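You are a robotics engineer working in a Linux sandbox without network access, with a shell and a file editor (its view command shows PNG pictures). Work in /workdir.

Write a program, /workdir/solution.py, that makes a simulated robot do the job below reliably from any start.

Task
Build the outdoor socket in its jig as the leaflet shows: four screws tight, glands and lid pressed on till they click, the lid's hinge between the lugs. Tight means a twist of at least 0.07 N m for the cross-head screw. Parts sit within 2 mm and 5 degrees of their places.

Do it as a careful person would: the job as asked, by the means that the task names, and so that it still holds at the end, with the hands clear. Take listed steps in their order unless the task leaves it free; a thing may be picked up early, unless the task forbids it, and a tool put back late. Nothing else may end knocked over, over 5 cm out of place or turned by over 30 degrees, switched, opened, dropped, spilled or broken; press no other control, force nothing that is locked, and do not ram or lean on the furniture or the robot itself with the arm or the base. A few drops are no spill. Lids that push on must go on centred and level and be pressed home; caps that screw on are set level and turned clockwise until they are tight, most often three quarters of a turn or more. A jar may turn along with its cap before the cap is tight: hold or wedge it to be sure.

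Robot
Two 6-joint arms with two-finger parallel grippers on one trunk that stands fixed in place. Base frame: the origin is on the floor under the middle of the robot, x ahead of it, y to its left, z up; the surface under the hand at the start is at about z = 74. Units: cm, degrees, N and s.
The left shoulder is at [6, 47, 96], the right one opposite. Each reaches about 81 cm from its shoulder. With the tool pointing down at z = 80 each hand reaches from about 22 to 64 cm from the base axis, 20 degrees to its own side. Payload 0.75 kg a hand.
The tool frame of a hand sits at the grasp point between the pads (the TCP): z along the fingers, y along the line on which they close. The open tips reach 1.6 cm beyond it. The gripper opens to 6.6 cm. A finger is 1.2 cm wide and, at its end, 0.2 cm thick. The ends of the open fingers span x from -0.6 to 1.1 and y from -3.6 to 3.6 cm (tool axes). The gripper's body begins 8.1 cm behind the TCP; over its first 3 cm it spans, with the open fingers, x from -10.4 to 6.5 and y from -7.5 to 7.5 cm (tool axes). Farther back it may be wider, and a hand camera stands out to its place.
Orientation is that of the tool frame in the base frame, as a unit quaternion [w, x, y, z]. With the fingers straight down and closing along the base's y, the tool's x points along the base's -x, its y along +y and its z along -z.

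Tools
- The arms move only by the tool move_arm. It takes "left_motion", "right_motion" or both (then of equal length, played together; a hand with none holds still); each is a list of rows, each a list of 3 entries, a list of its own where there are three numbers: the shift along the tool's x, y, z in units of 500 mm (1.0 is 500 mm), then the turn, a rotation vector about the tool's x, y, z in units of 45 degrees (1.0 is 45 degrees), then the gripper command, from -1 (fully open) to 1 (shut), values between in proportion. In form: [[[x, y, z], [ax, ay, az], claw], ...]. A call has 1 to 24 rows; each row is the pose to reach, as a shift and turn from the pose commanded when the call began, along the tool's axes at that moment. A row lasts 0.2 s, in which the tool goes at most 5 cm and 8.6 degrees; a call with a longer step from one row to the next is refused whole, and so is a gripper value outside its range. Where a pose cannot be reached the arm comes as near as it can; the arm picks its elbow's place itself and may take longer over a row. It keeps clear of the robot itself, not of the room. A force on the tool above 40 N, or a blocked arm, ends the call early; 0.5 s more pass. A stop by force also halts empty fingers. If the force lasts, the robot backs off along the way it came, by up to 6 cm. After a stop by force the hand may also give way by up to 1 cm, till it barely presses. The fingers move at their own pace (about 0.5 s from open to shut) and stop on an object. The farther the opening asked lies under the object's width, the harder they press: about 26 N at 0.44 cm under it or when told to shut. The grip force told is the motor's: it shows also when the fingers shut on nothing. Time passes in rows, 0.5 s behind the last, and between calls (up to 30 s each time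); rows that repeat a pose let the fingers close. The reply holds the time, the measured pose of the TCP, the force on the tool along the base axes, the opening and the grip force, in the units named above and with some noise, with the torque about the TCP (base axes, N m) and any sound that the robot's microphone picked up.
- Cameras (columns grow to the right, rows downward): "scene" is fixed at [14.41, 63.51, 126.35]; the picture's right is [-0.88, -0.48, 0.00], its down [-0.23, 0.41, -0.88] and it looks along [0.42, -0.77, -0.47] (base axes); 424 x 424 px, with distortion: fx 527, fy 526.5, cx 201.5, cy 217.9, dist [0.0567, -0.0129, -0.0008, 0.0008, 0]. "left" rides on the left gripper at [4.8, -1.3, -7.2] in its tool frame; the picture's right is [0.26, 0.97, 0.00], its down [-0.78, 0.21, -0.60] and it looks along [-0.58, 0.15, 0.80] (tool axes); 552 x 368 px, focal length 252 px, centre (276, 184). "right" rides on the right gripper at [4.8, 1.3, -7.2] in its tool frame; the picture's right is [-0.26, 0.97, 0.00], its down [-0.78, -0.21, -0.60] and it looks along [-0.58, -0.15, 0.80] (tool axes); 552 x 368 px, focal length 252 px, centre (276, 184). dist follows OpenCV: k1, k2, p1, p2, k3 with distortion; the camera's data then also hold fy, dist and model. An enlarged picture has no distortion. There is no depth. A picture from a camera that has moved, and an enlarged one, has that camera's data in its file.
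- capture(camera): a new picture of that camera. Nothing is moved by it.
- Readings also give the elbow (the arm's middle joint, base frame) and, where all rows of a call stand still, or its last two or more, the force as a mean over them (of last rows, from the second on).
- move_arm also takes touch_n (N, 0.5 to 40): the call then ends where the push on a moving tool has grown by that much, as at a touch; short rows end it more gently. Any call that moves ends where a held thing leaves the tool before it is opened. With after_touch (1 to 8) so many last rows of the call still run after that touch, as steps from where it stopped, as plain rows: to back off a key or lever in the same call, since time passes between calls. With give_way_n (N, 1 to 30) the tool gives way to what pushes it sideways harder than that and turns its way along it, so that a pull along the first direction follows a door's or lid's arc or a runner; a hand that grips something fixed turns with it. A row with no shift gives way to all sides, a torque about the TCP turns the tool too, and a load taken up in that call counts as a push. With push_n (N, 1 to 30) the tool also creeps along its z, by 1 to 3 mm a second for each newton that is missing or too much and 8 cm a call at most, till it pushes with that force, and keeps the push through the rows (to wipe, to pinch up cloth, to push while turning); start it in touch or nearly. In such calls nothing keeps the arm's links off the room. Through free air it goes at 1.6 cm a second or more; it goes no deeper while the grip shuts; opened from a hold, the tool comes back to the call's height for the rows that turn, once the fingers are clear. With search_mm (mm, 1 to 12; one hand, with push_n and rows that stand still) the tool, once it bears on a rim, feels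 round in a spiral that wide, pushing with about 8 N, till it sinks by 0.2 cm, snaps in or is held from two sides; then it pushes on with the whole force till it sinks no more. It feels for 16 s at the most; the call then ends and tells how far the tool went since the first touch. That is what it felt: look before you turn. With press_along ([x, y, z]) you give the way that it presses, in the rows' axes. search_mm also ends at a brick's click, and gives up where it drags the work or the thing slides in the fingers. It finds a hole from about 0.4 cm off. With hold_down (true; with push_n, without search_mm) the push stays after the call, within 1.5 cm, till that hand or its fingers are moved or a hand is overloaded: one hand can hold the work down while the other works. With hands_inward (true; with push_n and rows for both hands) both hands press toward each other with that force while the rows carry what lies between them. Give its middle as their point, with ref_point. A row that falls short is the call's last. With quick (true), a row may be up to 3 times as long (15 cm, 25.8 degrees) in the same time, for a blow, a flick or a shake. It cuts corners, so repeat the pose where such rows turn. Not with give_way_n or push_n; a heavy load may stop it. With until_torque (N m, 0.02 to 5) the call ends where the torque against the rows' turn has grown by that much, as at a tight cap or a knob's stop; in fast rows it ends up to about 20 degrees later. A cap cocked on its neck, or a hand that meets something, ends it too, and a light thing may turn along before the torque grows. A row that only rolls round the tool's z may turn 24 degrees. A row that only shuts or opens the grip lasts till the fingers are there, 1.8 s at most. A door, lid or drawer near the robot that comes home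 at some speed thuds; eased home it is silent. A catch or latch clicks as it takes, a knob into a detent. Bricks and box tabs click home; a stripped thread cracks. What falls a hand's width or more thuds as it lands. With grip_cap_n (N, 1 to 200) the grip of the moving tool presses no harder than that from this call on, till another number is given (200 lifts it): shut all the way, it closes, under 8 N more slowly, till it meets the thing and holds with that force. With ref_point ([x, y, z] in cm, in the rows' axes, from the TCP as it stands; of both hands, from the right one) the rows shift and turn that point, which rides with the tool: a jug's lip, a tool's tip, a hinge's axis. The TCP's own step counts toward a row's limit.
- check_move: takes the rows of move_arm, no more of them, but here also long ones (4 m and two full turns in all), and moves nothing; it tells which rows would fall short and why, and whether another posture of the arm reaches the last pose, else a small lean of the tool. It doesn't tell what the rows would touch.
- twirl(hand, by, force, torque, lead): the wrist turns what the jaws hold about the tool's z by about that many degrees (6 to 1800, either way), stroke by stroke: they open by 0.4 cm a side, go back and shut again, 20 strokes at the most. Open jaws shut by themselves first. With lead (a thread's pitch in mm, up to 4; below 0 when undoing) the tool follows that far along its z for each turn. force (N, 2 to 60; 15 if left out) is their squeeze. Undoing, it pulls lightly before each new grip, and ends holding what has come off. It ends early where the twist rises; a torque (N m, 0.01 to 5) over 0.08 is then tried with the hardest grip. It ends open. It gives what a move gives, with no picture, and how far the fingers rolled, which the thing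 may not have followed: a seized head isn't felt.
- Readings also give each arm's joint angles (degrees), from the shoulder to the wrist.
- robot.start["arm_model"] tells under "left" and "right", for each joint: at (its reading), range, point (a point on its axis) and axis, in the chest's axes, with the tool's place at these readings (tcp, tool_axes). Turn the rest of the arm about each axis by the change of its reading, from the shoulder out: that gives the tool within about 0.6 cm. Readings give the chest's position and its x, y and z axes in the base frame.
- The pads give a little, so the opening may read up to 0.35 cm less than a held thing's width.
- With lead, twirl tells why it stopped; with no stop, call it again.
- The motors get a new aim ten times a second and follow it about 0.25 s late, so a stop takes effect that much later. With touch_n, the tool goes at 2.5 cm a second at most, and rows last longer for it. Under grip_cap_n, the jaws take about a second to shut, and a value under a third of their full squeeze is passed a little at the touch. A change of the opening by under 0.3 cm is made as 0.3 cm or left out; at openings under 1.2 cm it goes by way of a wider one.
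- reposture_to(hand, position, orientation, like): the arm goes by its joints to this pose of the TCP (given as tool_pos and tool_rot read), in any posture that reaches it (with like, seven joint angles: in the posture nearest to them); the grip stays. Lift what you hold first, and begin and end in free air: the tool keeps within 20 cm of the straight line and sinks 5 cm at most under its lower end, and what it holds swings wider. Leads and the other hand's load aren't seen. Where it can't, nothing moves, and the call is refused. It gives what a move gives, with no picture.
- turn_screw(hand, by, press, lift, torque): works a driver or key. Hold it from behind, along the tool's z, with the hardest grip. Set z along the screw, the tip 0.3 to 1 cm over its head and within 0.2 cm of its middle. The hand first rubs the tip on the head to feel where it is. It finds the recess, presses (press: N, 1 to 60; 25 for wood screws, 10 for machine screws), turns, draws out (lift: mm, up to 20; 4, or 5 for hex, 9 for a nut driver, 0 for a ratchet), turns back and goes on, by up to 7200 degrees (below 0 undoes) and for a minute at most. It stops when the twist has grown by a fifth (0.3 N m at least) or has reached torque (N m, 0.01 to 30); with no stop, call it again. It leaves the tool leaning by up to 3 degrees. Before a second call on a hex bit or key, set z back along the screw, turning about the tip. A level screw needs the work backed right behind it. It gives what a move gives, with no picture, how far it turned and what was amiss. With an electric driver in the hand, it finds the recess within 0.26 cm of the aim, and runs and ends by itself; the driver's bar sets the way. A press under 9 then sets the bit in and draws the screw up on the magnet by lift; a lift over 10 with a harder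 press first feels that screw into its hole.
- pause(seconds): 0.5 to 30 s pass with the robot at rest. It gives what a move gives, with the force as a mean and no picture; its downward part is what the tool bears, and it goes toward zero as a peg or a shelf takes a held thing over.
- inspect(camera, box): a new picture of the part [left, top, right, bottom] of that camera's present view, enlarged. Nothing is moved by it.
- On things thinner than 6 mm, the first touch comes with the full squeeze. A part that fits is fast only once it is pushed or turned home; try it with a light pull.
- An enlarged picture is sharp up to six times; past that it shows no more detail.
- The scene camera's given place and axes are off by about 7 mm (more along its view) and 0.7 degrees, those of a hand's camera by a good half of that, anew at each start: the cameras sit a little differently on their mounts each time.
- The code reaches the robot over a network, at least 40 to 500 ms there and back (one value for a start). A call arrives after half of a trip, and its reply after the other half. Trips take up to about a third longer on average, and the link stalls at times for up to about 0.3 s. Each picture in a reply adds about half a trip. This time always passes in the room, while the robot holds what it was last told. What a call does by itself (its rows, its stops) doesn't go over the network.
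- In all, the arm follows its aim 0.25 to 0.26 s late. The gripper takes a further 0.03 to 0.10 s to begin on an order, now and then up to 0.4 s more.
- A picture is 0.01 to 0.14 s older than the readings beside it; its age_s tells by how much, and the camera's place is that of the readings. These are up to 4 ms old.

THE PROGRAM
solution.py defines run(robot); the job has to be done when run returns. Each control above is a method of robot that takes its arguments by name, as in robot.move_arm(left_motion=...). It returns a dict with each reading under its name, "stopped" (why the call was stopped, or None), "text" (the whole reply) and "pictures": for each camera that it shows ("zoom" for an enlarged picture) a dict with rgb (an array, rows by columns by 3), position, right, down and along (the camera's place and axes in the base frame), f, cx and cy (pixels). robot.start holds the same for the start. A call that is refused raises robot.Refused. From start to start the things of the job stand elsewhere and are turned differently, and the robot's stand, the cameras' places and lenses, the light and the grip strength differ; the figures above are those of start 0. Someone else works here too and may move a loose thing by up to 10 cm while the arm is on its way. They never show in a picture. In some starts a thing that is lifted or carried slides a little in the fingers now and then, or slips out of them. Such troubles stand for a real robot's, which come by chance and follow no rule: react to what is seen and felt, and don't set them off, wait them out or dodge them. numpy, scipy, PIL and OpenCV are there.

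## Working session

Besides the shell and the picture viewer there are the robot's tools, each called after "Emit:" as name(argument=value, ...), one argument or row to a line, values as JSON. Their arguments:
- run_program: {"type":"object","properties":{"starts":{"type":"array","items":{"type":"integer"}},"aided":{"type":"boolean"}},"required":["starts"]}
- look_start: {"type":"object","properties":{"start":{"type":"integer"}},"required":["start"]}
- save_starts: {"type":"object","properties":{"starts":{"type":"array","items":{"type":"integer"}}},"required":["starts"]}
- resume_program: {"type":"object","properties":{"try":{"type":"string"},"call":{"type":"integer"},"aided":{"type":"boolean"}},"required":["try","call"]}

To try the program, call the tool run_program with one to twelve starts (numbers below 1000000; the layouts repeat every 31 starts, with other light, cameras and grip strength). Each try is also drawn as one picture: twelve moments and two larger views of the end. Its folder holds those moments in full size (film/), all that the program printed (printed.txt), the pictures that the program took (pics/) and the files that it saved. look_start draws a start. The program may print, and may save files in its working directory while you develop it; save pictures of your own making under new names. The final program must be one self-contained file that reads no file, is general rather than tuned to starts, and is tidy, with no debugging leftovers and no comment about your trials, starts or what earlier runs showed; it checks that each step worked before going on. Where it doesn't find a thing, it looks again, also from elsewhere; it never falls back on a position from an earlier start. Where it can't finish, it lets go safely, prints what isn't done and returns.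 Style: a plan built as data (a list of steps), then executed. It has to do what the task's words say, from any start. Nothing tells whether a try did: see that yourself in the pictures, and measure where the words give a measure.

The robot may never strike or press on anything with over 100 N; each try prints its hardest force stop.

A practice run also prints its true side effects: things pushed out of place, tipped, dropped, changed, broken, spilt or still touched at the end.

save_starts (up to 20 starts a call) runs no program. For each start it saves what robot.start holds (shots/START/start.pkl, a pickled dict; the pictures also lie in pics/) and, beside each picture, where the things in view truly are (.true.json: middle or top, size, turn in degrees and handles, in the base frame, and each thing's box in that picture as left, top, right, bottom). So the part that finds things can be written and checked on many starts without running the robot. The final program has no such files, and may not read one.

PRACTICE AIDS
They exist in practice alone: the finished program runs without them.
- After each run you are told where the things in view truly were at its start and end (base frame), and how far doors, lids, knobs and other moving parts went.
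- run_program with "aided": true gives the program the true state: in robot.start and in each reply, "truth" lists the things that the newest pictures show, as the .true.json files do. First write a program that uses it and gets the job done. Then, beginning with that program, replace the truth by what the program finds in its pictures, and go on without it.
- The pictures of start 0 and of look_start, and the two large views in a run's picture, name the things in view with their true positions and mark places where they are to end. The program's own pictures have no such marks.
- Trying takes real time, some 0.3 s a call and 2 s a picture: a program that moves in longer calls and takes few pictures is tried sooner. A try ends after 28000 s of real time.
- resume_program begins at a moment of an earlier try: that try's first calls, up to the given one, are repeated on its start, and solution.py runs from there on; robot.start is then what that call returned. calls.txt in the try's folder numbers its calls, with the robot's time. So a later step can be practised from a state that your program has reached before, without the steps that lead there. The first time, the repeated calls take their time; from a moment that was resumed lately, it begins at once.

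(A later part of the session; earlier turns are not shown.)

Emit:
run_program(
  starts=[193,194,195,196,197,198,199,200,211,213,220,221],
  aided=true,
)

```text
start 193: the program ran to its end; ended at 1747 s after 945 calls; force stops 0; side effects: none; picture: runs/072_start193/film.png
truly, at the start (base frame, cm): large socket box middle [46.7, 11.4, 76.5], turned -57.0 degrees; terminal strip middle [32.0, 15.6, 74.7], turned -89.0 degrees; large gasket middle [37.9, 23.6, 75.4], turned -89.0 degrees; large socket insert middle [58.7, -6.4, 76.3], turned 58.0 degrees; large cable gland middle [41.8, -17.9, 75.5], turned 60.0 degrees; large cable gland middle [38.2, -24.2, 75.5], turned 60.0 degrees; cross-head screw middle [39.1, -14.3, 75.2], turned 60.0 degrees; cross-head screw middle [37.3, -17.4, 75.2], turned 60.0 degrees; cross-head screw middle [35.5, -20.5, 75.2], turned 60.0 degrees; cross-head screw middle [33.6, -23.6, 75.2], turned 60.0 degrees; large socket lid middle [48.4, 24.6, 74.6], turned -127.0 degrees; screw stand middle [38.2, -20.1, 74.6], turned -120.0 degrees; electric cross screwdriver middle [59.7, -25.3, 89.9], turned -68.0 degrees; gasket rest middle [37.9, 23.6, 74.6], turned -89.0 degrees; way bar (green end pushed in: it drives in; red: o middle [59.3, -25.5, 84.8], slid to 0.5 (shut -0.5, open 0.5); electric cross screwdriver shaft middle [59.7, -25.3, 79.5], turned to -0.0 degrees (shut 0.0, open 360.0)
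truly, at the end (base frame, cm): large socket box middle [50.5, -4.9, 77.9], turned -90.0 degrees; terminal strip middle [50.4, -4.9, 76.4], turned 180.0 degrees; large gasket middle [50.4, -5.0, 80.5], turned -90.0 degrees; large socket insert middle [50.5, -5.0, 79.9], turned -90.0 degrees; large cable gland middle [50.5, -1.7, 77.3], turned 0.0 degrees; large cable gland middle [50.5, -8.2, 77.3], turned 180.0 degrees; cross-head screw middle [52.7, -2.7, 80.4], turned -79.0 degrees; cross-head screw middle [52.7, -7.2, 80.4], turned -11.0 degrees; cross-head screw middle [48.2, -2.7, 80.4], turned 105.0 degrees; cross-head screw middle [48.2, -7.2, 80.4], turned 18.0 degrees; large socket lid middle [50.4, -5.0, 81.6], turned -89.0 degrees; gasket rest middle [37.8, 23.6, 74.6], turned -88.0 degrees; screw stand middle [38.3, -19.9, 74.6], turned -121.0 degrees; electric cross screwdriver middle [59.7, -25.2, 89.9], turned -71.0 degrees; spring clip middle [45.4, 43.4, 77.7], turned -90.0 degrees; spring clip middle [45.4, 47.8, 77.7], turned -90.0 degrees
truly, parts that move: way bar (green end pushed in: it drives in; red: o slides from -5 (shut) to 5 (open) mm: 5 at the start, 5 to 5 on the way, 5 at the end; electric cross screwdriver shaft turns from 0 (shut) to 360 (open) degrees: -0 at the start, -9579.3 to 1.4 on the way, -9579.3 at the end
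ALL DONE

start 194: the program ran to its end; ended at 1775 s after 1111 calls; force stops 0; side effects: none; picture: runs/072_start194/film.png
truly, at the start (base frame, cm): large socket box middle [31.9, 14.3, 76.5], turned 67.0 degrees; terminal strip middle [38.8, -10.5, 74.7], turned 63.0 degrees; large gasket middle [49.7, 27.6, 75.4], turned -81.0 degrees; large socket insert middle [49.4, 7.4, 76.2], turned -54.0 degrees; large cable gland middle [42.0, -23.4, 75.5], turned 108.0 degrees; large cable gland middle [44.2, -30.2, 75.5], turned 108.0 degrees; cross-head screw middle [37.4, -22.9, 75.2], turned 108.0 degrees; cross-head screw middle [38.5, -26.4, 75.2], turned 108.0 degrees; cross-head screw middle [39.6, -29.8, 75.2], turned 108.0 degrees; cross-head screw middle [40.7, -33.2, 75.2], turned 108.0 degrees; large socket lid middle [61.0, 19.2, 74.6], turned -19.0 degrees; electric cross screwdriver middle [63.9, -22.3, 89.9], turned -76.0 degrees; screw stand middle [41.2, -27.5, 74.6], turned -72.0 degrees; way bar (green end pushed in: it drives in; red: o middle [63.5, -22.4, 84.8], slid to 0.5 (shut -0.5, open 0.5); cross screwdriver middle [66.0, -30.3, 84.1], turned -76.0 degrees; electric cross screwdriver shaft middle [64.0, -22.2, 79.5], turned to -0.0 degrees (shut 0.0, open 360.0)
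truly, at the end (base frame, cm): large socket box middle [55.4, -10.0, 77.9], turned -91.0 degrees; terminal strip middle [55.4, -10.0, 76.4], turned -2.0 degrees; large gasket middle [55.4, -10.0, 80.5], turned -90.0 degrees; large socket insert middle [55.5, -10.0, 79.9], turned -91.0 degrees; large cable gland middle [55.5, -6.7, 77.3], turned 179.0 degrees; large cable gland middle [55.4, -13.3, 77.3], turned -1.0 degrees; cross-head screw middle [57.7, -7.7, 80.4], turned 51.0 degrees; cross-head screw middle [57.7, -12.3, 80.4], turned 117.0 degrees; cross-head screw middle [53.2, -7.7, 80.4], turned 154.0 degrees; cross-head screw middle [53.1, -12.2, 80.4], turned 91.0 degrees; large socket lid middle [55.4, -10.0, 81.6], turned -90.0 degrees; screw stand middle [41.1, -27.4, 74.6], turned -74.0 degrees; spring clip middle [50.4, 38.4, 77.7], turned -90.0 degrees; spring clip middle [50.4, 42.8, 77.7], turned -90.0 degrees; gasket rest middle [49.6, 27.8, 74.6], turned -80.0 degrees; electric cross screwdriver middle [63.8, -22.0, 89.9], turned -82.0 degrees
truly, parts that move: way bar (green end pushed in: it drives in; red: o slides from -5 (shut) to 5 (open) mm: 5 at the start, 5 to 5 on the way, 5 at the end; electric cross screwdriver shaft turns from 0 (shut) to 360 (open) degrees: -0 at the start, -9609.3 to 0.5 on the way, -9608.8 at the end
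TROUBLE in 3 set the box into the jig : the box slipped out of the fingers
TROUBLE in 9 stand screw 1 in its hole : the screw 1 slipped out of the fingers
TROUBLE in 10 stand screw 2 in its hole : the screw 2 does not sit right
TROUBLE in 12 stand screw 4 in its hole : the screw 4 slipped out of the fingers
ALL DONE

start 195: the program ran to its end; ended at 1871 s after 1013 calls; force stops 0; side effects: none; picture: runs/072_start195/film.png
truly, at the start (base frame, cm): large socket box middle [41.6, 6.7, 76.5], turned -118.0 degrees; terminal strip middle [46.5, 25.5, 74.7], turned -41.0 degrees; large gasket middle [55.6, 13.3, 75.4], turned -114.0 degrees; large socket insert middle [34.9, -15.0, 76.2], turned 78.0 degrees; large cable gland middle [43.4, -31.7, 75.5], turned 57.0 degrees; large cable gland middle [39.5, -37.7, 75.5], turned 57.0 degrees; cross-head screw middle [40.9, -27.8, 75.2], turned 57.0 degrees; cross-head screw middle [38.9, -30.9, 75.2], turned 57.0 degrees; cross-head screw middle [37.0, -33.9, 75.2], turned 57.0 degrees; cross-head screw middle [35.0, -36.9, 75.2], turned 57.0 degrees; large socket lid middle [59.2, -4.6, 74.6], turned 54.0 degrees; electric cross screwdriver middle [57.5, -32.9, 89.9], turned -88.0 degrees; way bar (green end pushed in: it drives in; red: o middle [57.0, -32.9, 84.8], slid to 0.5 (shut -0.5, open 0.5); screw stand middle [39.7, -33.6, 74.6], turned -123.0 degrees; cross screwdriver middle [57.8, -41.2, 84.1], turned -88.0 degrees; gasket rest middle [55.6, 13.3, 74.6], turned -114.0 degrees
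truly, at the end (base frame, cm): large socket box middle [50.4, -15.0, 77.9], turned 90.0 degrees; terminal strip middle [50.4, -15.0, 76.4], turned 0.0 degrees; large gasket middle [50.4, -15.0, 80.5], turned -90.0 degrees; large socket insert middle [50.5, -15.0, 79.9], turned -90.0 degrees; large cable gland middle [50.4, -11.7, 77.3], turned 180.0 degrees; large cable gland middle [50.4, -18.3, 77.3], turned 180.0 degrees; cross-head screw middle [52.7, -12.7, 80.4], turned -168.0 degrees; cross-head screw middle [52.7, -17.3, 80.4], turned 146.0 degrees; cross-head screw middle [48.1, -12.7, 80.4], turned -53.0 degrees; cross-head screw middle [48.1, -17.3, 80.4], turned 70.0 degrees; large socket lid middle [50.3, -15.0, 81.6], turned -88.0 degrees; spring clip middle [45.4, 33.4, 77.7], turned -90.0 degrees; screw stand middle [40.1, -33.4, 74.6], turned -124.0 degrees; spring clip middle [45.4, 37.8, 77.7], turned -90.0 degrees; electric cross screwdriver middle [58.6, -32.9, 89.9], turned -89.0 degrees; pillar thumb nut middle [45.4, 42.2, 76.7], turned 90.0 degrees
truly, parts that move: way bar (green end pushed in: it drives in; red: o slides from -5 (shut) to 5 (open) mm: 5 at the start, 4.8 to 5 on the way, 5 at the end; electric cross screwdriver shaft turns from 0 (shut) to 360 (open) degrees: -0 at the start, -10271.7 to -0 on the way, -10271.7 at the end
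ALL DONE

start 196: the program ran to its end; ended at 1980 s after 1021 calls; force stops 0; side effects: none; picture: runs/072_start196/film.png
truly, at the start (base frame, cm): large socket box middle [33.5, -5.6, 76.5], turned 41.0 degrees; terminal strip middle [61.4, 1.9, 74.7], turned -78.0 degrees; large gasket middle [43.7, 33.1, 75.4], turned -89.0 degrees; large socket insert middle [52.3, 8.3, 76.2], turned 1.0 degrees; large cable gland middle [51.5, -21.2, 75.5], turned 88.0 degrees; large cable gland middle [51.2, -28.4, 75.5], turned 88.0 degrees; cross-head screw middle [47.2, -22.9, 75.2], turned 88.0 degrees; cross-head screw middle [47.1, -26.4, 75.2], turned 88.0 degrees; large socket lid middle [60.2, 26.1, 74.6], turned -86.0 degrees; electric cross screwdriver middle [61.1, -21.2, 89.9], turned -96.0 degrees; way bar (green end pushed in: it drives in; red: o middle [60.6, -21.1, 84.8], slid to 0.5 (shut -0.5, open 0.5); cross screwdriver middle [60.3, -29.5, 84.1], turned -96.0 degrees; screw stand middle [49.3, -24.8, 74.6], turned -92.0 degrees; gasket rest middle [43.7, 33.1, 74.6], turned -89.0 degrees; tool block middle [60.7, -25.4, 77.5], turned -96.0 degrees
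truly, at the end (base frame, cm): large socket box middle [50.4, -5.0, 77.9], turned 90.0 degrees; terminal strip middle [50.4, -5.0, 76.4], turned 180.0 degrees; large gasket middle [50.4, -5.0, 80.5], turned -90.0 degrees; large socket insert middle [50.5, -5.0, 79.9], turned -90.0 degrees; large cable gland middle [50.4, -1.8, 77.3], turned 0.0 degrees; large cable gland middle [50.4, -8.3, 77.3], turned 0.0 degrees; cross-head screw middle [52.7, -2.7, 80.4], turned -62.0 degrees; cross-head screw middle [52.7, -7.3, 80.4], turned 63.0 degrees; cross-head screw middle [48.1, -2.8, 80.4], turned 3.0 degrees; cross-head screw middle [48.1, -7.3, 80.4], turned -102.0 degrees; large socket lid middle [50.4, -5.0, 81.6], turned -90.0 degrees; gasket rest middle [43.6, 33.2, 74.6], turned -89.0 degrees; spring clip middle [45.4, 43.4, 77.7], turned -90.0 degrees; spring clip middle [45.4, 47.8, 77.7], turned -90.0 degrees; electric cross screwdriver middle [61.0, -21.0, 89.9], turned -96.0 degrees; cross screwdriver middle [60.2, -29.5, 84.1], turned -95.0 degrees
truly, parts that move: way bar (green end pushed in: it drives in; red: o slides from -5 (shut) to 5 (open) mm: 5 at the start, 5 to 5 on the way, 5 at the end; electric cross screwdriver shaft turns from 0 (shut) to 360 (open) degrees: -0 at the start, -9634.5 to 1.3 on the way, -9630.7 at the end
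TROUBLE in 7 lay the gasket on the box : the gasket slipped out of the fingers
TROUBLE in 7 lay the gasket on the box : the gasket slipped out of the fingers
TROUBLE in 10 stand screw 2 in its hole : the screw 2 slipped out of the fingers
ALL DONE

start 197: the program ran to its end; ended at 1398 s after 873 calls; force stops 0; side effects: none; picture: runs/072_start197/film.png
truly, at the start (base frame, cm): large socket box middle [48.7, 5.1, 76.5], turned -105.0 degrees; terminal strip middle [37.7, 18.6, 74.7], turned 130.0 degrees; large gasket middle [47.0, 23.8, 75.4], turned -66.0 degrees; large socket insert middle [39.4, -22.7, 76.2], turned -21.0 degrees; large cable gland middle [54.1, -24.4, 75.5], turned 87.0 degrees; large cable gland middle [53.7, -31.5, 75.5], turned 87.0 degrees; large socket lid middle [59.5, 15.1, 74.6], turned 176.0 degrees; gasket rest middle [47.0, 23.8, 74.6], turned -66.0 degrees; electric cross screwdriver middle [62.1, -27.5, 89.9], turned -90.0 degrees; way bar (green end pushed in: it drives in; red: o middle [61.6, -27.5, 84.8], slid to 0.5 (shut -0.5, open 0.5); screw stand middle [51.9, -27.9, 74.6], turned -93.0 degrees; spring clip middle [45.4, 38.4, 77.7], turned -90.0 degrees; cross screwdriver middle [62.2, -35.8, 84.1], turned -90.0 degrees; electric cross screwdriver shaft middle [62.2, -27.5, 79.5], turned to -0.0 degrees (shut 0.0, open 360.0); spring clip middle [45.4, 42.8, 77.7], turned -90.0 degrees; terminal cover middle [55.9, 34.5, 75.0], turned -90.0 degrees
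truly, at the end (base frame, cm): large socket box middle [50.4, -10.0, 77.9], turned -90.0 degrees; terminal strip middle [50.3, -10.0, 76.4], turned 1.0 degrees; large gasket middle [50.4, -10.0, 80.5], turned 0.0 degrees; large socket insert middle [50.5, -10.1, 79.9], turned -90.0 degrees; large cable gland middle [50.4, -6.8, 77.3], turned 0.0 degrees; large cable gland middle [50.4, -13.3, 77.3], turned 0.0 degrees; cross-head screw middle [52.6, -7.7, 80.4], turned -113.0 degrees; cross-head screw middle [52.6, -12.3, 80.4], turned -61.0 degrees; cross-head screw middle [48.1, -7.8, 80.4], turned -135.0 degrees; cross-head screw middle [48.1, -12.3, 80.4], turned -108.0 degrees; large socket lid middle [50.4, -10.1, 81.6], turned -90.0 degrees; spring clip middle [45.4, 38.4, 77.7], turned -90.0 degrees; spring clip middle [45.4, 42.8, 77.7], turned -90.0 degrees; gasket rest middle [46.9, 23.8, 74.6], turned -66.0 degrees; electric cross screwdriver middle [61.9, -27.3, 89.9], turned -92.0 degrees; pillar thumb nut middle [45.4, 47.2, 76.7], turned 90.0 degrees
truly, parts that move: way bar (green end pushed in: it drives in; red: o slides from -5 (shut) to 5 (open) mm: 5 at the start, 5 to 5 on the way, 5 at the end; electric cross screwdriver shaft turns from 0 (shut) to 360 (open) degrees: -0 at the start, -9792.1 to 0.2 on the way, -9792.1 at the end
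TROUBLE in 7 lay the gasket on the box : the gasket slipped out of the fingers
ALL DONE

start 198: the program ran to its end; ended at 1665 s after 1003 calls; force stops 0; side effects: none; picture: runs/072_start198/film.png
truly, at the start (base frame, cm): large socket box middle [38.4, -6.4, 76.5], turned -95.0 degrees; terminal strip middle [57.0, 5.2, 74.7], turned -121.0 degrees; large gasket middle [36.1, 21.7, 75.4], turned -87.0 degrees; large socket insert middle [38.8, 9.2, 76.2], turned -34.0 degrees; large cable gland middle [50.4, -20.4, 75.5], turned 85.0 degrees; large cable gland middle [49.7, -27.6, 75.5], turned 85.0 degrees; cross-head screw middle [46.4, -18.2, 75.2], turned 85.0 degrees; large socket lid middle [48.8, 25.8, 74.6], turned -80.0 degrees; gasket rest middle [36.1, 21.7, 74.6], turned -87.0 degrees; electric cross screwdriver middle [60.2, -22.3, 89.9], turned -96.0 degrees; way bar (green end pushed in: it drives in; red: o middle [59.8, -22.3, 84.8], slid to 0.5 (shut -0.5, open 0.5); screw stand middle [48.1, -23.9, 74.6], turned -95.0 degrees; cross screwdriver middle [59.4, -30.6, 84.1], turned -96.0 degrees; spring clip middle [45.4, 43.4, 77.7], turned -90.0 degrees; tool block middle [59.9, -26.6, 77.5], turned -96.0 degrees; terminal cover middle [55.9, 39.5, 75.0], turned -90.0 degrees
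truly, at the end (base frame, cm): large socket box middle [50.4, -5.0, 77.9], turned -90.0 degrees; terminal strip middle [50.5, -5.0, 76.4], turned 180.0 degrees; large gasket middle [50.4, -5.0, 80.5], turned 0.0 degrees; large socket insert middle [50.6, -5.0, 79.9], turned -90.0 degrees; large cable gland middle [50.4, -1.7, 77.3], turned 0.0 degrees; large cable gland middle [50.5, -8.3, 77.3], turned 0.0 degrees; cross-head screw middle [52.7, -2.7, 80.4], turned -76.0 degrees; cross-head screw middle [52.7, -7.3, 80.4], turned -13.0 degrees; cross-head screw middle [48.2, -2.7, 80.4], turned 16.0 degrees; cross-head screw middle [48.2, -7.3, 80.4], turned -33.0 degrees; large socket lid middle [50.4, -5.0, 81.6], turned -89.0 degrees; gasket rest middle [36.0, 21.8, 74.6], turned -87.0 degrees; spring clip middle [45.4, 43.4, 77.7], turned -90.0 degrees; electric cross screwdriver middle [60.3, -22.1, 89.9], turned -96.0 degrees; cross screwdriver middle [59.4, -30.7, 84.1], turned -96.0 degrees; spring clip middle [45.4, 47.8, 77.7], turned -90.0 degrees
truly, parts that move: way bar (green end pushed in: it drives in; red: o slides from -5 (shut) to 5 (open) mm: 5 at the start, 5 to 5 on the way, 5 at the end; electric cross screwdriver shaft turns from 0 (shut) to 360 (open) degrees: -0 at the start, -9530.8 to 1.9 on the way, -9530.1 at the end
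TROUBLE in 5 press in the right gland : the right arm fell short of a pose
TROUBLE in 6 press in the left gland : the left gland did not click
TROUBLE in 7 lay the gasket on the box : the gasket slipped out of the fingers
ALL DONE

start 199: the program ran to its end; ended at 1605 s after 987 calls; force stops 0; side effects: none; picture: runs/072_start199/film.png
truly, at the start (base frame, cm): large socket box middle [50.4, 9.2, 76.5], turned -70.0 degrees; terminal strip middle [34.0, 29.6, 74.7], turned -116.0 degrees; large gasket middle [39.8, 19.0, 75.4], turned -82.0 degrees; large socket insert middle [38.8, 6.7, 76.2], turned 143.0 degrees; large cable gland middle [47.0, -19.9, 75.5], turned 86.0 degrees; large cable gland middle [46.5, -27.0, 75.5], turned 86.0 degrees; cross-head screw middle [42.9, -17.8, 75.2], turned 86.0 degrees; cross-head screw middle [42.7, -21.3, 75.2], turned 86.0 degrees; cross-head screw middle [42.4, -24.9, 75.2], turned 86.0 degrees; cross-head screw middle [42.2, -28.5, 75.2], turned 86.0 degrees; large socket lid middle [62.4, 15.6, 74.6], turned 136.0 degrees; screw stand middle [44.7, -23.4, 74.6], turned -94.0 degrees; electric cross screwdriver middle [61.2, -19.1, 89.9], turned -90.0 degrees; cross screwdriver middle [61.3, -27.4, 84.1], turned -90.0 degrees; way bar (green end pushed in: it drives in; red: o middle [60.7, -19.1, 84.8], slid to 0.5 (shut -0.5, open 0.5); gasket rest middle [39.8, 19.0, 74.6], turned -82.0 degrees
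truly, at the end (base frame, cm): large socket box middle [50.4, -5.0, 77.9], turned 90.0 degrees; terminal strip middle [50.5, -5.0, 76.4], turned 180.0 degrees; large gasket middle [50.4, -4.9, 80.5], turned 0.0 degrees; large socket insert middle [50.6, -4.9, 79.9], turned -90.0 degrees; large cable gland middle [50.4, -1.7, 77.3], turned 0.0 degrees; large cable gland middle [50.4, -8.3, 77.3], turned 0.0 degrees; cross-head screw middle [52.7, -2.7, 80.4], turned -161.0 degrees; cross-head screw middle [52.7, -7.3, 80.4], turned -110.0 degrees; cross-head screw middle [48.1, -2.7, 80.4], turned 166.0 degrees; cross-head screw middle [48.1, -7.3, 80.4], turned -169.0 degrees; large socket lid middle [50.4, -4.9, 81.6], turned -91.0 degrees; gasket rest middle [39.7, 19.2, 74.6], turned -82.0 degrees; spring clip middle [45.4, 43.4, 77.7], turned -90.0 degrees; screw stand middle [45.0, -23.3, 74.6], turned -95.0 degrees; spring clip middle [45.4, 47.8, 77.7], turned -90.0 degrees; electric cross screwdriver middle [61.1, -18.8, 89.9], turned -76.0 degrees
truly, parts that move: way bar (green end pushed in: it drives in; red: o slides from -5 (shut) to 5 (open) mm: 5 at the start, 5 to 5 on the way, 5 at the end; electric cross screwdriver shaft turns from 0 (shut) to 360 (open) degrees: -0 at the start, -9489.2 to 1.1 on the way, -9489.2 at the end
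TROUBLE in 3 set the box into the jig : the box slipped out of the fingers
ALL DONE

start 200: the program ran to its end; ended at 1381 s after 875 calls; force stops 0; side effects: none; picture: runs/072_start200/film.png
truly, at the start (base frame, cm): large socket box middle [37.6, 3.3, 76.5], turned 36.0 degrees; terminal strip middle [58.9, 5.9, 74.7], turned -68.0 degrees; large gasket middle [46.7, 27.0, 75.4], turned -81.0 degrees; large socket insert middle [39.5, 16.9, 76.2], turned 11.0 degrees; large cable gland middle [41.5, -18.2, 75.5], turned 64.0 degrees; large cable gland middle [38.3, -24.6, 75.5], turned 64.0 degrees; cross-head screw middle [38.5, -14.7, 75.2], turned 64.0 degrees; cross-head screw middle [36.9, -18.0, 75.2], turned 64.0 degrees; cross-head screw middle [35.3, -21.2, 75.2], turned 64.0 degrees; cross-head screw middle [33.8, -24.4, 75.2], turned 64.0 degrees; large socket lid middle [56.8, 17.1, 74.6], turned -67.0 degrees; screw stand middle [38.0, -20.6, 74.6], turned -116.0 degrees; gasket rest middle [46.7, 27.0, 74.6], turned -81.0 degrees; electric cross screwdriver middle [62.0, -20.3, 89.9], turned -89.0 degrees; way bar (green end pushed in: it drives in; red: o middle [61.5, -20.3, 84.8], slid to 0.5 (shut -0.5, open 0.5); cross screwdriver middle [62.3, -28.6, 84.1], turned -89.0 degrees
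truly, at the end (base frame, cm): large socket box middle [50.4, -5.0, 77.9], turned 90.0 degrees; terminal strip middle [50.4, -5.1, 76.4], turned 180.0 degrees; large gasket middle [50.4, -5.0, 80.5], turned 180.0 degrees; large socket insert middle [50.5, -5.0, 79.9], turned -91.0 degrees; large cable gland middle [50.4, -1.8, 77.3], turned 0.0 degrees; large cable gland middle [50.4, -8.3, 77.3], turned 180.0 degrees; cross-head screw middle [52.7, -2.8, 80.4], turned -137.0 degrees; cross-head screw middle [52.7, -7.3, 80.4], turned -162.0 degrees; cross-head screw middle [48.1, -2.7, 80.4], turned 107.0 degrees; cross-head screw middle [48.1, -7.3, 80.4], turned 115.0 degrees; large socket lid middle [50.4, -5.0, 81.6], turned -90.0 degrees; screw stand middle [38.0, -20.3, 74.6], turned -116.0 degrees; spring clip middle [45.4, 43.4, 77.7], turned -90.0 degrees; gasket rest middle [46.7, 27.2, 74.6], turned -81.0 degrees; spring clip middle [45.4, 47.8, 77.7], turned -90.0 degrees; electric cross screwdriver middle [62.1, -20.1, 89.9], turned -89.0 degrees
truly, parts that move: way bar (green end pushed in: it drives in; red: o slides from -5 (shut) to 5 (open) mm: 5 at the start, 5 to 5 on the way, 5 at the end; electric cross screwdriver shaft turns from 0 (shut) to 360 (open) degrees: -0 at the start, -9439.4 to 2 on the way, -9438.8 at the end
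ALL DONE

start 211: the program ran to its end; ended at 1878 s after 993 calls; force stops 0; side effects: none; picture: runs/072_start211/film.png
truly, at the start (base frame, cm): large socket box middle [51.8, 8.9, 76.5], turned -174.0 degrees; terminal strip middle [60.3, 31.5, 74.7], turned 93.0 degrees; large gasket middle [44.5, 21.1, 75.4], turned -106.0 degrees; large socket insert middle [41.5, -3.8, 76.2], turned -93.0 degrees; large cable gland middle [49.1, -19.0, 75.5], turned 74.0 degrees; large cable gland middle [47.0, -26.0, 75.5], turned 74.0 degrees; large socket lid middle [63.4, 8.3, 74.6], turned 158.0 degrees; gasket rest middle [44.5, 21.1, 74.6], turned -106.0 degrees; screw stand middle [46.1, -22.0, 74.6], turned -106.0 degrees; spring clip middle [50.4, 43.4, 77.7], turned -90.0 degrees; electric cross screwdriver middle [62.5, -26.0, 89.9], turned -91.0 degrees; way bar (green end pushed in: it drives in; red: o middle [62.0, -26.0, 84.8], slid to 0.5 (shut -0.5, open 0.5); spring clip middle [50.4, 47.8, 77.7], turned -90.0 degrees; terminal cover middle [60.9, 39.5, 75.0], turned -90.0 degrees; cross screwdriver middle [62.5, -34.3, 84.1], turned -91.0 degrees; electric cross screwdriver shaft middle [62.6, -26.0, 79.5], turned to -0.0 degrees (shut 0.0, open 360.0)
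truly, at the end (base frame, cm): large socket box middle [55.5, -5.0, 77.9], turned -90.0 degrees; terminal strip middle [55.5, -5.0, 76.4], turned 180.0 degrees; large gasket middle [55.5, -5.0, 80.5], turned 90.0 degrees; large socket insert middle [55.6, -5.0, 79.9], turned -90.0 degrees; large cable gland middle [55.5, -1.8, 77.3], turned 0.0 degrees; large cable gland middle [55.5, -8.3, 77.3], turned 0.0 degrees; cross-head screw middle [57.7, -2.7, 80.4], turned -67.0 degrees; cross-head screw middle [57.7, -7.3, 80.4], turned -19.0 degrees; cross-head screw middle [53.2, -2.7, 80.4], turned -174.0 degrees; cross-head screw middle [53.2, -7.3, 80.4], turned -170.0 degrees; large socket lid middle [55.4, -5.0, 81.6], turned -90.0 degrees; gasket rest middle [44.4, 21.0, 74.6], turned -106.0 degrees; screw stand middle [46.1, -21.7, 74.6], turned -108.0 degrees; electric cross screwdriver middle [62.4, -25.8, 89.9], turned -93.0 degrees; spring clip middle [50.4, 43.4, 77.7], turned -90.0 degrees; cross screwdriver middle [62.5, -34.3, 84.1], turned -90.0 degrees
truly, parts that move: way bar (green end pushed in: it drives in; red: o slides from -5 (shut) to 5 (open) mm: 5 at the start, 5 to 5 on the way, 5 at the end; electric cross screwdriver shaft turns from 0 (shut) to 360 (open) degrees: -0 at the start, -9541.2 to 0.1 on the way, -9540.2 at the end
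TROUBLE in 4 lay the terminal strip into its pocket : the terminal strip slipped out of the fingers
ALL DONE

start 213: the program ran to its end; ended at 1879 s after 958 calls; force stops 0; side effects: none; picture: runs/072_start213/film.png
truly, at the start (base frame, cm): large socket box middle [33.8, 13.8, 76.5], turned 65.0 degrees; terminal strip middle [62.8, -10.8, 74.7], turned 36.0 degrees; large gasket middle [59.6, 31.1, 75.4], turned -99.0 degrees; large socket insert middle [39.4, -3.4, 76.2], turned -38.0 degrees; large cable gland middle [44.3, -20.1, 75.5], turned 86.0 degrees; large cable gland middle [43.8, -27.3, 75.5], turned 86.0 degrees; cross-head screw middle [40.3, -18.0, 75.2], turned 86.0 degrees; cross-head screw middle [40.0, -21.6, 75.2], turned 86.0 degrees; cross-head screw middle [39.7, -25.2, 75.2], turned 86.0 degrees; cross-head screw middle [39.5, -28.8, 75.2], turned 86.0 degrees; large socket lid middle [46.9, 17.9, 74.6], turned 146.0 degrees; electric cross screwdriver middle [58.8, -20.9, 89.9], turned -74.0 degrees; way bar (green end pushed in: it drives in; red: o middle [58.4, -21.0, 84.8], slid to 0.5 (shut -0.5, open 0.5); screw stand middle [42.0, -23.6, 74.6], turned -94.0 degrees; cross screwdriver middle [61.2, -28.9, 84.1], turned -74.0 degrees; electric cross screwdriver shaft middle [58.9, -20.9, 79.5], turned to -0.0 degrees (shut 0.0, open 360.0)
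truly, at the end (base frame, cm): large socket box middle [50.4, -5.0, 77.9], turned 90.0 degrees; large gasket middle [50.4, -5.0, 80.5], turned -90.0 degrees; large socket insert middle [50.5, -5.1, 79.9], turned -90.0 degrees; large cable gland middle [50.4, -1.8, 77.3], turned 0.0 degrees; large cable gland middle [50.4, -8.3, 77.3], turned 0.0 degrees; cross-head screw middle [52.7, -2.8, 80.4], turned -165.0 degrees; cross-head screw middle [52.7, -7.3, 80.4], turned -122.0 degrees; cross-head screw middle [48.2, -2.8, 80.4], turned 138.0 degrees; cross-head screw middle [48.2, -7.3, 80.4], turned 68.0 degrees; large socket lid middle [50.4, -5.1, 81.6], turned -89.0 degrees; screw stand middle [41.7, -23.4, 74.6], turned -96.0 degrees; spring clip middle [45.4, 43.4, 77.7], turned -90.0 degrees; electric cross screwdriver middle [58.9, -20.6, 89.9], turned -83.0 degrees; spring clip middle [45.4, 47.8, 77.7], turned -90.0 degrees; way bar (green end pushed in: it drives in; red: o middle [58.5, -20.8, 84.8], slid to 0.5 (shut -0.5, open 0.5); cross screwdriver middle [61.2, -28.9, 84.1], turned -74.0 degrees
truly, parts that move: way bar (green end pushed in: it drives in; red: o slides from -5 (shut) to 5 (open) mm: 5 at the start, 5 to 5 on the way, 5 at the end; electric cross screwdriver shaft turns from 0 (shut) to 360 (open) degrees: -0 at the start, -9589.8 to 0.2 on the way, -9588.1 at the end
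TROUBLE in 7 lay the gasket on the box : the gasket slipped out of the fingers
ALL DONE

start 220: the program ran to its end; ended at 1641 s after 946 calls; force stops 0; side effects: none; picture: runs/072_start220/film.png
truly, at the start (base frame, cm): large socket box middle [38.3, -6.9, 76.5], turned -104.0 degrees; terminal strip middle [46.3, -16.4, 74.7], turned -82.0 degrees; large gasket middle [64.3, 26.6, 75.4], turned -127.0 degrees; large socket insert middle [65.0, -4.6, 76.2], turned -102.0 degrees; large cable gland middle [52.0, -28.1, 75.5], turned 84.0 degrees; large cable gland middle [51.2, -35.2, 75.5], turned 84.0 degrees; cross-head screw middle [48.1, -25.8, 75.2], turned 84.0 degrees; cross-head screw middle [47.7, -29.4, 75.2], turned 84.0 degrees; cross-head screw middle [47.3, -33.0, 75.2], turned 84.0 degrees; cross-head screw middle [46.9, -36.5, 75.2], turned 84.0 degrees; large socket lid middle [57.6, 12.9, 74.6], turned 42.0 degrees; electric cross screwdriver middle [64.8, -31.2, 89.9], turned -93.0 degrees; cross screwdriver middle [64.6, -39.6, 84.1], turned -93.0 degrees; way bar (green end pushed in: it drives in; red: o middle [64.4, -31.2, 84.8], slid to 0.5 (shut -0.5, open 0.5); screw stand middle [49.6, -31.5, 74.6], turned -96.0 degrees; electric cross screwdriver shaft middle [64.9, -31.2, 79.5], turned to -0.0 degrees (shut 0.0, open 360.0)
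truly, at the end (base frame, cm): large socket box middle [55.4, -10.0, 77.9], turned -89.0 degrees; large gasket middle [55.4, -10.0, 80.5], turned 90.0 degrees; large socket insert middle [55.5, -10.0, 79.9], turned -90.0 degrees; large cable gland middle [55.4, -6.7, 77.3], turned 1.0 degrees; large cable gland middle [55.4, -13.3, 77.3], turned 1.0 degrees; cross-head screw middle [57.7, -7.7, 80.4], turned -169.0 degrees; cross-head screw middle [57.7, -12.2, 80.4], turned -109.0 degrees; cross-head screw middle [53.1, -7.7, 80.4], turned 178.0 degrees; cross-head screw middle [53.1, -12.3, 80.4], turned -148.0 degrees; large socket lid middle [55.4, -10.0, 81.6], turned -90.0 degrees; spring clip middle [50.4, 38.4, 77.7], turned -90.0 degrees; screw stand middle [49.6, -31.2, 74.6], turned -97.0 degrees; electric cross screwdriver middle [64.9, -31.3, 89.9], turned -98.0 degrees; peg strip middle [50.4, 45.0, 75.1], turned -90.0 degrees; way bar (green end pushed in: it drives in; red: o middle [64.3, -31.2, 84.9], slid to 0.5 (shut -0.5, open 0.5); cross screwdriver middle [64.5, -39.6, 84.1], turned -91.0 degrees
truly, parts that move: way bar (green end pushed in: it drives in; red: o slides from -5 (shut) to 5 (open) mm: 5 at the start, 5 to 5 on the way, 5 at the end; electric cross screwdriver shaft turns from 0 (shut) to 360 (open) degrees: -0 at the start, -9640.4 to -0 on the way, -9640 at the end
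ALL DONE

start 221: the program ran to its end; ended at 1526 s after 971 calls; force stops 0; side effects: none; picture: runs/072_start221/film.png
truly, at the start (base frame, cm): large socket box middle [52.3, 10.6, 76.5], turned -4.0 degrees; terminal strip middle [60.8, 14.6, 74.7], turned 46.0 degrees; large gasket middle [44.7, 27.9, 75.4], turned -123.0 degrees; large socket insert middle [27.0, 1.4, 76.2], turned -141.0 degrees; large cable gland middle [50.1, -25.2, 75.5], turned 99.0 degrees; large cable gland middle [51.3, -32.3, 75.5], turned 99.0 degrees; cross-head screw middle [45.7, -24.1, 75.2], turned 99.0 degrees; cross-head screw middle [46.3, -27.7, 75.2], turned 99.0 degrees; large socket lid middle [56.2, 23.9, 74.6], turned -90.0 degrees; electric cross screwdriver middle [59.7, -19.4, 89.9], turned -88.0 degrees; gasket rest middle [44.7, 27.9, 74.6], turned -123.0 degrees; way bar (green end pushed in: it drives in; red: o middle [59.3, -19.4, 84.8], slid to 0.5 (shut -0.5, open 0.5); cross screwdriver middle [60.1, -27.8, 84.1], turned -88.0 degrees; screw stand middle [48.8, -29.2, 74.6], turned -81.0 degrees; electric cross screwdriver shaft middle [59.8, -19.4, 79.5], turned to -0.0 degrees (shut 0.0, open 360.0)
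truly, at the end (base frame, cm): large socket box middle [50.4, -5.0, 77.9], turned -90.0 degrees; terminal strip middle [50.3, -5.0, 76.4], turned 180.0 degrees; large gasket middle [50.4, -4.9, 80.5], turned -90.0 degrees; large socket insert middle [50.5, -5.0, 79.9], turned -90.0 degrees; large cable gland middle [50.4, -1.7, 77.3], turned 0.0 degrees; large cable gland middle [50.4, -8.3, 77.3], turned 0.0 degrees; cross-head screw middle [52.6, -2.7, 80.4], turned -142.0 degrees; cross-head screw middle [52.6, -7.3, 80.4], turned -84.0 degrees; cross-head screw middle [48.1, -2.7, 80.4], turned -168.0 degrees; cross-head screw middle [48.1, -7.3, 80.4], turned -106.0 degrees; large socket lid middle [50.4, -5.0, 81.6], turned -90.0 degrees; gasket rest middle [44.7, 27.9, 74.6], turned -123.0 degrees; electric cross screwdriver middle [59.8, -19.5, 89.9], turned -88.0 degrees; screw stand middle [48.4, -29.1, 74.6], turned -82.0 degrees; cross screwdriver middle [60.0, -27.7, 84.1], turned -87.0 degrees; way bar (green end pushed in: it drives in; red: o middle [59.2, -19.5, 84.8], slid to 0.5 (shut -0.5, open 0.5)
truly, parts that move: way bar (green end pushed in: it drives in; red: o slides from -5 (shut) to 5 (open) mm: 5 at the start, 5 to 5 on the way, 5 at the end; electric cross screwdriver shaft turns from 0 (shut) to 360 (open) degrees: -0 at the start, -9534.4 to 0.1 on the way, -9533.9 at the end
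ALL DONE
```

```bash
cd /workdir; awk "/^STEP 10 /,/^STEP 11 /" runs/072_start194/dev.txt | grep -v "chi \|settle\|jaws\|line up\|MARK\|doubt" | cut -c1-170 | head -70; echo; awk "/^STEP 5 /,/^STEP 7 /" runs/072_start198/dev.txt | grep -v "chi \|settle\|jaws\|line up\|MARK\|doubt\|sees" | cut -c1-250 | head -70
```

```text
STEP 10 stand screw 2 in its hole
[613] plan ('screw 2', (False,), 'right', 22, array([ 0. ,  0. , -0.4]), 'n', array([ 57.87, -11.89]), -127, array([ 0.37, -0.05, -0.93]), True)
  [618 p165] r sees stand 0.84 n367 reach 1.3 d [-0.14  0.04 -0.01] [0.2 0.4 0.8]
  [619 p166] r sees screw 2 0.97 n136 reach 0.7 d [0.04 0.04 0.  ] [-0.   0.1  0.1]
  [621 p167] r sees screw 2 0.94 n161 reach 0.4 d [-0.01 -0.01 -0.01] [-0.   0.1 -0. ]
  [627 p168] r sees screw 2 0.97 n223 reach 0.3 d [-0.02  0.05 -0.01] [-1.4  1.7  0.1]
[627] pick (True, 0.81, array([ 0.07, -0.08,  0.02, -1.11,  1.94, -0.09]))
  [631 p169] r sees jig 0.85 n650 reach 0.3 d [ 0.06 -0.01 -0.04] [ 0.2 -0.7  0.1]
  [632 p170] r sees screw hole 0.51 n62 reach 0.3 d [-0.02 -0.02 -0.01] [-0.  0. -0.]
  [633 p171] r sees screw 2 0.82 n223 reach 0.2 d [ 0.03 -0.01 -0.03] [ 0.1  0.3 -0. ]
  [634 p172] r sees screw hole 0.53 n62 reach 0.1 d [-0.01 -0.02  0.  ] [-0.  -0.1  0. ]
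  [641 p173] r sees screw 2 0.73 n209 reach 0.2 d [ 0.16 -0.08 -0.16] [-0.2 -2.7  0. ]
  [642 p174] r sees screw hole 0.46 n62 reach 0.2 d [-0.   -0.04 -0.04] [-0.   0.1 -0. ]
  [647 p175] r sees screw 2 0.77 n225 reach 0.2 d [-0.14  0.04  0.08] [-0.4 -2.7  0. ]
  [648 p176] r sees screw hole 0.47 n62 reach 0.2 d [-0.02 -0.02 -0.01] [-0.1 -0.1 -0. ]
  [650 p177] r sees screw 2 0.80 n227 reach 0.2 d [-0.08  0.03  0.07] [-0.4 -0.9 -0. ]
  [651 p178] r sees screw hole 0.69 n49 reach 0.2 d [-0.04 -0.02 -0.03] [-0.  0.  0.]
   feel left 1.31 short 1.33 [-0.09 -0.05  1.33] [-5.4 -4.  -1. ]
   feel left 1.06 short 0.99 [-0.09 -0.06  0.99] [-5.1 -3.4  0.8]
   feel left 0.81 short 1.00 [0.03 0.   1.  ] [-1.8 -1.   1.4]
   feel left 0.56 short 0.76 [0.09 0.01 0.76] [-0.4 -0.   0.3]
   feel left 0.31 short 0.37 [ 0.06 -0.05  0.37] [1.1 0.7 0.2]
   feel left 0.06 short 0.29 [0.26 0.03 0.29] [2.6 2.2 6. ]
  [661 p179] r sees jig 0.84 n697 reach 0.3 d [ 0.04  0.03 -0.03] [-0.4 -0.6 -0.5]
  [662 p180] r sees screw 2 0.32 n143 reach 0.2 d [-0.24  0.1  -0.1 ] [-2.  -2.3 -0.5]
  [666 p181] r sees jig 0.83 n1364 reach 0.3 d [0.02 0.05 0.05] [-0.2 -0.1  0.1]
  [667 p182] r sees screw 2 0.39 n125 reach 0.2 d [ 0.15 -0.1   0.  ] [ 0.5 -0.5  0.9]
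  [671 p183] r sees jig 0.75 n1620 reach 0.3 d [ 0.02 -0.01 -0.02] [-0.4 -0.6 -0.1]
  [672 p184] r sees screw 2 0.35 n116 reach 0.2 d [0.17 0.08 0.14] [-7.3  9.3  0.5]
TROUBLE in 10 stand screw 2 in its hole : the screw 2 does not sit right
  [676 p185] r sees jig 0.77 n1456 reach 0.3 d [0.03 0.03 0.01] [-0.1 -0.1 -0.1]
  [678 p187] r sees screw 2 0.00 n0 reach 1.3 d [ 1.49  0.92 -0.08] [ 1.7 -2.9 -1.4]
  [678 p187] r sees screw 2 0.00 n38 reach 1.3 d [ 1.02  0.68 -0.13] [-0.  -0.  -0.1]
  [678 p187] r sees screw 2 0.00 n0 reach 1.3 d [ 1.48  1.   -0.03] [ 2.  -3.  -1.4]
  [678 p187] r sees screw 2 0.00 n9 reach 1.3 d [0.9  1.12 0.13] [ 0.  0. -0.]
  [679 p188] r sees screw 2 0.63 n104 reach 1.3 d [ 0.43 -0.07  0.01] [ 0.4 -0.  -0.5]
  [679 p188] r sees screw 2 0.62 n130 reach 1.3 d [ 0.04 -0.31  2.37] [ 1.4 -4.5  0.4]
  [680 p189] r sees screw 2 0.10 n42 reach 1.3 d [-0.79  1.58  0.6 ] [-0.  -0.  -0.8]
  [680 p189] r sees screw 2 0.09 n59 reach 1.3 d [ 0.66 -0.1  -0.15] [-0.1 -0.  -2.2]
  [680 p189] r sees screw 2 0.01 n63 reach 1.3 d [-0.9   1.54 -0.2 ] [-0.8  4.5 -5.9]
  [680 p189] r sees screw 2 0.00 n0 reach 1.3 d [ 0.58 -0.25 -0.16] [-0.6 -1.2 -0.4]
  [681 p190] r sees screw 2 0.47 n136 reach 1.3 d [-1.01 -0.93 -0.15] [-0.1 -1.4 -4.1]
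  [681 p190] r sees screw 2 0.64 n108 reach 1.3 d [0.29 0.03 0.03] [ 0.4  0.  -1.3]
  [681 p190] r sees screw 2 0.52 n132 reach 1.3 d [-0.35  0.1   0.88] [-2.1  0.9  6.1]
  [681 p190] r sees screw 2 0.52 n152 reach 1.3 d [0.44 0.19 2.09] [-1.2 -2.3  7.6]
  [682 p191] r sees screw 2 0.00 n0 reach 1.3 d [ 1.08 -0.67 -0.77] [-1.3 -0.8 -1.1]
  [682 p191] r sees screw 2 0.30 n27 reach 1.3 d [ 0.7  -0.53 -0.9 ] [ 0.1 -0.5 -1.5]
  [682 p191] r sees screw 2 0.00 n0 reach 1.3 d [ 0.86 -0.52 -0.56] [-1.  -0.7 -0.9]
  [682 p191] r sees screw 2 0.09 n21 reach 1.3 d [ 0.9  -0.98 -0.95] [ 0.6  2.8 -4.3]
  [683 p192] r sees screw 2 0.01 n17 reach 1.3 d [-0.51 -0.37 -0.43] [ 0.  -0.  -0.2]
  [683 p192] r sees screw 2 0.00 n0 reach 1.3 d [-0.23  0.19  0.2 ] [0.4 0.1 0.3]
  [683 p192] r sees screw 2 0.10 n30 reach 1.3 d [-0.33  0.11 -0.95] [ 4.9  2.4 -8.1]
  [683 p192] r sees screw 2 0.31 n15 reach 1.3 d [-0.33  0.04  0.25] [-0.6  0.1  0.6]
  [686 p193] r sees jig 0.80 n1428 reach 0.2 d [ 0.01 -0.02  0.04] [-0.1 -0.   0. ]
  [688 p195] r sees screw 2 0.00 n0 reach 1.3 d [ 1.34  0.99 -0.05] [ 1.9 -2.7 -1.4]
  [688 p195] r sees screw 2 0.00 n0 reach 1.3 d [0.68 1.05 0.11] [ 2.2 -1.3 -1. ]
  [688 p195] r sees screw 2 0.00 n0 reach 1.3 d [ 1.32  1.04 -0.02] [ 2.1 -2.7 -1.4]
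  [688 p195] r sees screw 2 0.09 n25 reach 1.3 d [0.15 1.05 0.65] [1.3 0.7 1.1]
  [689 p196] r sees screw 2 0.60 n104 reach 1.3 d [ 0.41 -0.16 -0.  ] [ 0.3 -0.  -3.4]
  [689 p196] r sees screw 2 0.62 n127 reach 1.3 d [ 0.05 -0.26  2.2 ] [-0.2 -3.6 -4. ]
  [690 p197] r sees screw 2 0.14 n13 reach 1.3 d [ 1.12 -1.19 -0.34] [-0.  -0.1  5. ]
  [690 p197] r sees screw 2 0.13 n55 reach 1.3 d [-0.84 -0.23  0.09] [-0.   0.1 -3.3]
  [690 p197] r sees screw 2 0.00 n0 reach 1.3 d [ 0.58 -0.66 -0.35] [-1.6 -1.3 -0.3]
  [690 p197] r sees screw 2 0.00 n0 reach 1.3 d [-1.33 -0.13  0.2 ] [-0.1  2.8  1.1]
  [691 p198] r sees screw 2 0.40 n135 reach 1.3 d [-1.03 -1.05 -0.09] [-0.2 -0.6 -4.1]
  [691 p198] r sees screw 2 0.63 n108 reach 1.3 d [ 0.26 -0.09 -0.  ] [ 0.1 -0.  -1.6]
  [691 p198] r sees screw 2 0.63 n119 reach 1.3 d [0.28 0.4  1.18] [-10.9   1.8   3. ]
  [691 p198] r sees screw 2 0.63 n132 reach 1.3 d [-0.08 -0.18  2.07] [ 0.2 -4.1 -0.4]
  [692 p199] r sees screw 2 0.02 n33 reach 1.3 d [0.43 0.79 0.13] [ 0.   0.  -0.3]
  [692 p199] r sees screw 2 0.37 n32 reach 1.3 d [ 1.14 -0.61 -0.93] [ 0.  -0.5  0.7]

STEP 5 press in the right gland
   feel left 6.66 short 6.55 [-0.   -0.16  6.55] [ 0.2  0.6 -0.2]
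   feel left 6.26 short 6.22 [ 0.06 -0.13  6.22] [ 0.2  0.4 -0.2]
   feel left 5.86 short 5.78 [-0.03 -0.13  5.78] [ 0.7  0.3 -0.4]
   feel left 5.46 short 5.43 [-0.05 -0.13  5.43] [ 0.7  0.2 -0.1]
   feel left 5.06 short 5.06 [-0.05 -0.09  5.06] [0.2 0.4 0.3]
   feel left 4.66 short 4.67 [-0.04 -0.08  4.67] [ 0.4  0.7 -0.1]
   feel left 4.26 short 4.24 [-0.05 -0.12  4.24] [0.2 0.7 0.4]
   feel left 3.86 short 3.88 [-0.04 -0.11  3.88] [0.3 0.7 0.1]
   feel left 3.46 short 3.58 [ 0.01 -0.11  3.58] [0.5 0.5 0.4]
   feel left 3.06 short 3.15 [-0.03 -0.09  3.15] [0.6 0.8 0.4]
   feel left 2.66 short 2.74 [ 0.   -0.12  2.74] [0.5 0.8 1.1]
   feel left 2.26 short 2.32 [-0.02 -0.12  2.32] [0.2 0.7 1. ]
   feel left 1.86 short 1.99 [-0.04 -0.11  1.99] [0.9 0.7 0.7]
   feel left 1.46 short 1.59 [-0.04 -0.12  1.59] [1.  1.  0.3]
   feel left 1.06 short 1.31 [-0.03 -0.09  1.31] [1.8 0.1 0.6]
   feel left 0.66 short 0.91 [-0.06 -0.13  0.91] [1.4 0.  0.7]
   feel left 0.26 short 0.35 [-0.1  -0.11  0.35] [1.  0.5 1. ]
   feel left -0.14 short -0.01 [-0.07 -0.12 -0.01] [0.9 0.5 1. ]
   feel left -0.54 short -0.04 [-0.06 -0.13 -0.04] [-3.3 -1.5  5.4]
[245] plan ('right gland', (False,), 'right', 51, array([0.05, 0.12, 0.84]), 'n', array([50.4 , -7.44]), -113, array([ 0.55,  0.63, -0.55]), True)
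[258] pick (True, 2.12, array([ 0.06,  0.12, -0.07, -3.05,  1.7 ,  1.34]))
  [259] CHECK right hand would fall short: row 15, 16, 17, 18, 19, 20, 21, 22, 23 (row 15: the arm can't take that pose from this posture; short by 0.6 cm and 1.0 degrees; another posture of the arm reaches the last pose)
  [263] SHORT ["right hand out of reach, approached as far as the arm can: row 1 (row 1: the arm can't take that pose from this posture; short by 1.0 cm and 2.0 degrees)"]
TROUBLE in 5 press in the right gland : the right arm fell short of a pose
   feel left 1.10 short 1.16 [ 0.   -1.16 -0.11] [-0.4 -0.3 -1. ]
   feel left 0.90 short 0.95 [-0.04 -0.95 -0.13] [-0.3 -0.  -0.7]
   feel left 0.70 short 0.80 [-0.05 -0.8  -0.1 ] [ 0.1 -0.2 -0.7]
   feel left 0.50 short 0.75 [-0.   -0.75 -0.07] [-0.2 -0.6 -0.4]
   feel left 0.30 short 0.42 [-0.03 -0.42 -0.12] [ 0.6  0.1 -1.3]
   feel left 0.10 short 0.25 [-0.02 -0.25 -0.11] [ 0.2 -0.7 -0.9]
   feel left -0.10 short 0.09 [ 0.03 -0.09 -0.16] [-0.3 -1.  -0.6]
   feel left -0.30 short 0.09 [ 0.11 -0.09 -0.2 ] [-1.7 -2.9  0.9]
   press 10 [-0.    0.04  0.02] [  0.3 -11.9  -1.9]
  [288]  heard: snap
   press 14 [-0.09  0.15  0.02] [  3.6 -14.   -3.5]
CPU 7
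STEP 6 press in the left gland
[292] plan ('left gland', (False,), 'right', 30, array([0.07, 0.11, 0.6 ]), 'n', array([29., -6.]), 60, array([-0.25,  0.43, -0.87]), False)
[308] pick (True, 2.2, array([ 0.01,  0.01,  0.04,  0.27, -0.28, -0.16]))
   feel left 0.69 short 0.57 [ 0.14 -0.23  0.57] [-0.2 -0.1  0.3]
   feel left 0.49 short 0.48 [ 0.17 -0.2   0.48] [0.4 0.1 0.2]
   feel left 0.29 short 0.20 [ 0.23 -0.2   0.2 ] [-0.  -0.3  0.4]
   feel left 0.09 short -0.05 [ 0.28 -0.19 -0.05] [-0.1 -0.3 -0.1]
   feel left -0.11 short -0.11 [ 0.34 -0.14 -0.11] [0.3 0.5 0.2]
   feel left -0.31 short -0.17 [ 0.36 -0.07 -0.17] [ 0.3 -0.3  3.4]
[323] plan ('left gland', (False,), 'left', 30, array([-0.1 , -0.08,  0.6 ]), 'F', array([50.4 , -1.44]), -128, array([ 0.  , -0.87, -0.5 ]), True)
[336] pick (True, 2.12, array([-0.04, -0.03,  0.03, -0.05,  0.08, -0.18]))
   feel left 0.93 short 0.94 [-0.08  0.94 -0.16] [ 0.2 -0.2 -0.1]
   feel left 0.73 short 0.82 [ 0.05  0.82 -0.11] [-0.4  0.5  0. ]
   feel left 0.53 short 0.75 [ 0.12  0.75 -0.1 ] [-1.1  2.2  0.6]
   feel left 0.33 short 0.74 [ 0.12  0.74 -0.1 ] [-4.5  6.4  2.7]
   wriggle [0. 0. 0.] [0. 0. 0.] [ 0.14  0.59 -0.12] [-10.9  13.4   7.1]
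   wriggle [0. 0. 0.] [-0.14 -0.    0.12] [ 0.09  0.57 -0.1 ] [0.8 3.  0.7]
   wriggle [0. 0. 0.] [-0.23 -0.    0.22] [-0.12  0.18 -0.04] [ 0.   0.5 -1.8]
   press 10 [-0.03 -0.16  0.07] [ 3.   6.5 -2.8]
   press 14 [-0.01 -0.17  0.1 ] [ 4.8  8.6 -4.4]
   press 18 [ 0.02 -0.17  0.12] [ 4.2 13.7 -6.1]
  [360] STOPPED stopped in row 6 (left hand): the arm was blocked; the commanded pose is now the measured one
   press 22 [ 0.1  -0.18  0.1 ] [ 3.8 16.5 -6.2]
  [361] STOPPED stopped in row 6 (left hand): the arm was blocked; the commanded pose is now the measured one
   press 26 [ 0.1  -0.19  0.09] [ 8.8 13.8 -6.7]
TROUBLE in 6 press in the left gland : the left gland did not click
   feel left 0.99 short 0.99 [-0.    0.99  0.02] [ 0.7 -0.5 -0.4]
   feel left 0.79 short 0.75 [-0.03  0.75  0.03] [ 0.2  0.3 -0.3]
   feel left 0.59 short 0.67 [0.06 0.67 0.06] [ 0.4  0.2 -0. ]
   feel left 0.39 short 0.67 [0.12 0.67 0.02] [-3.7  6.3  3.3]
   wriggle [0. 0. 0.] [0. 0. 0.] [0.02 0.08 0.05] [-3.1  2.7  1.6]
   press 10 [ 0.01 -0.05  0.03] [ 0.4 10.4 -2.5]
   press 14 [ 0.03 -0.05  0.02] [ 1.5 13.4 -2.6]
```

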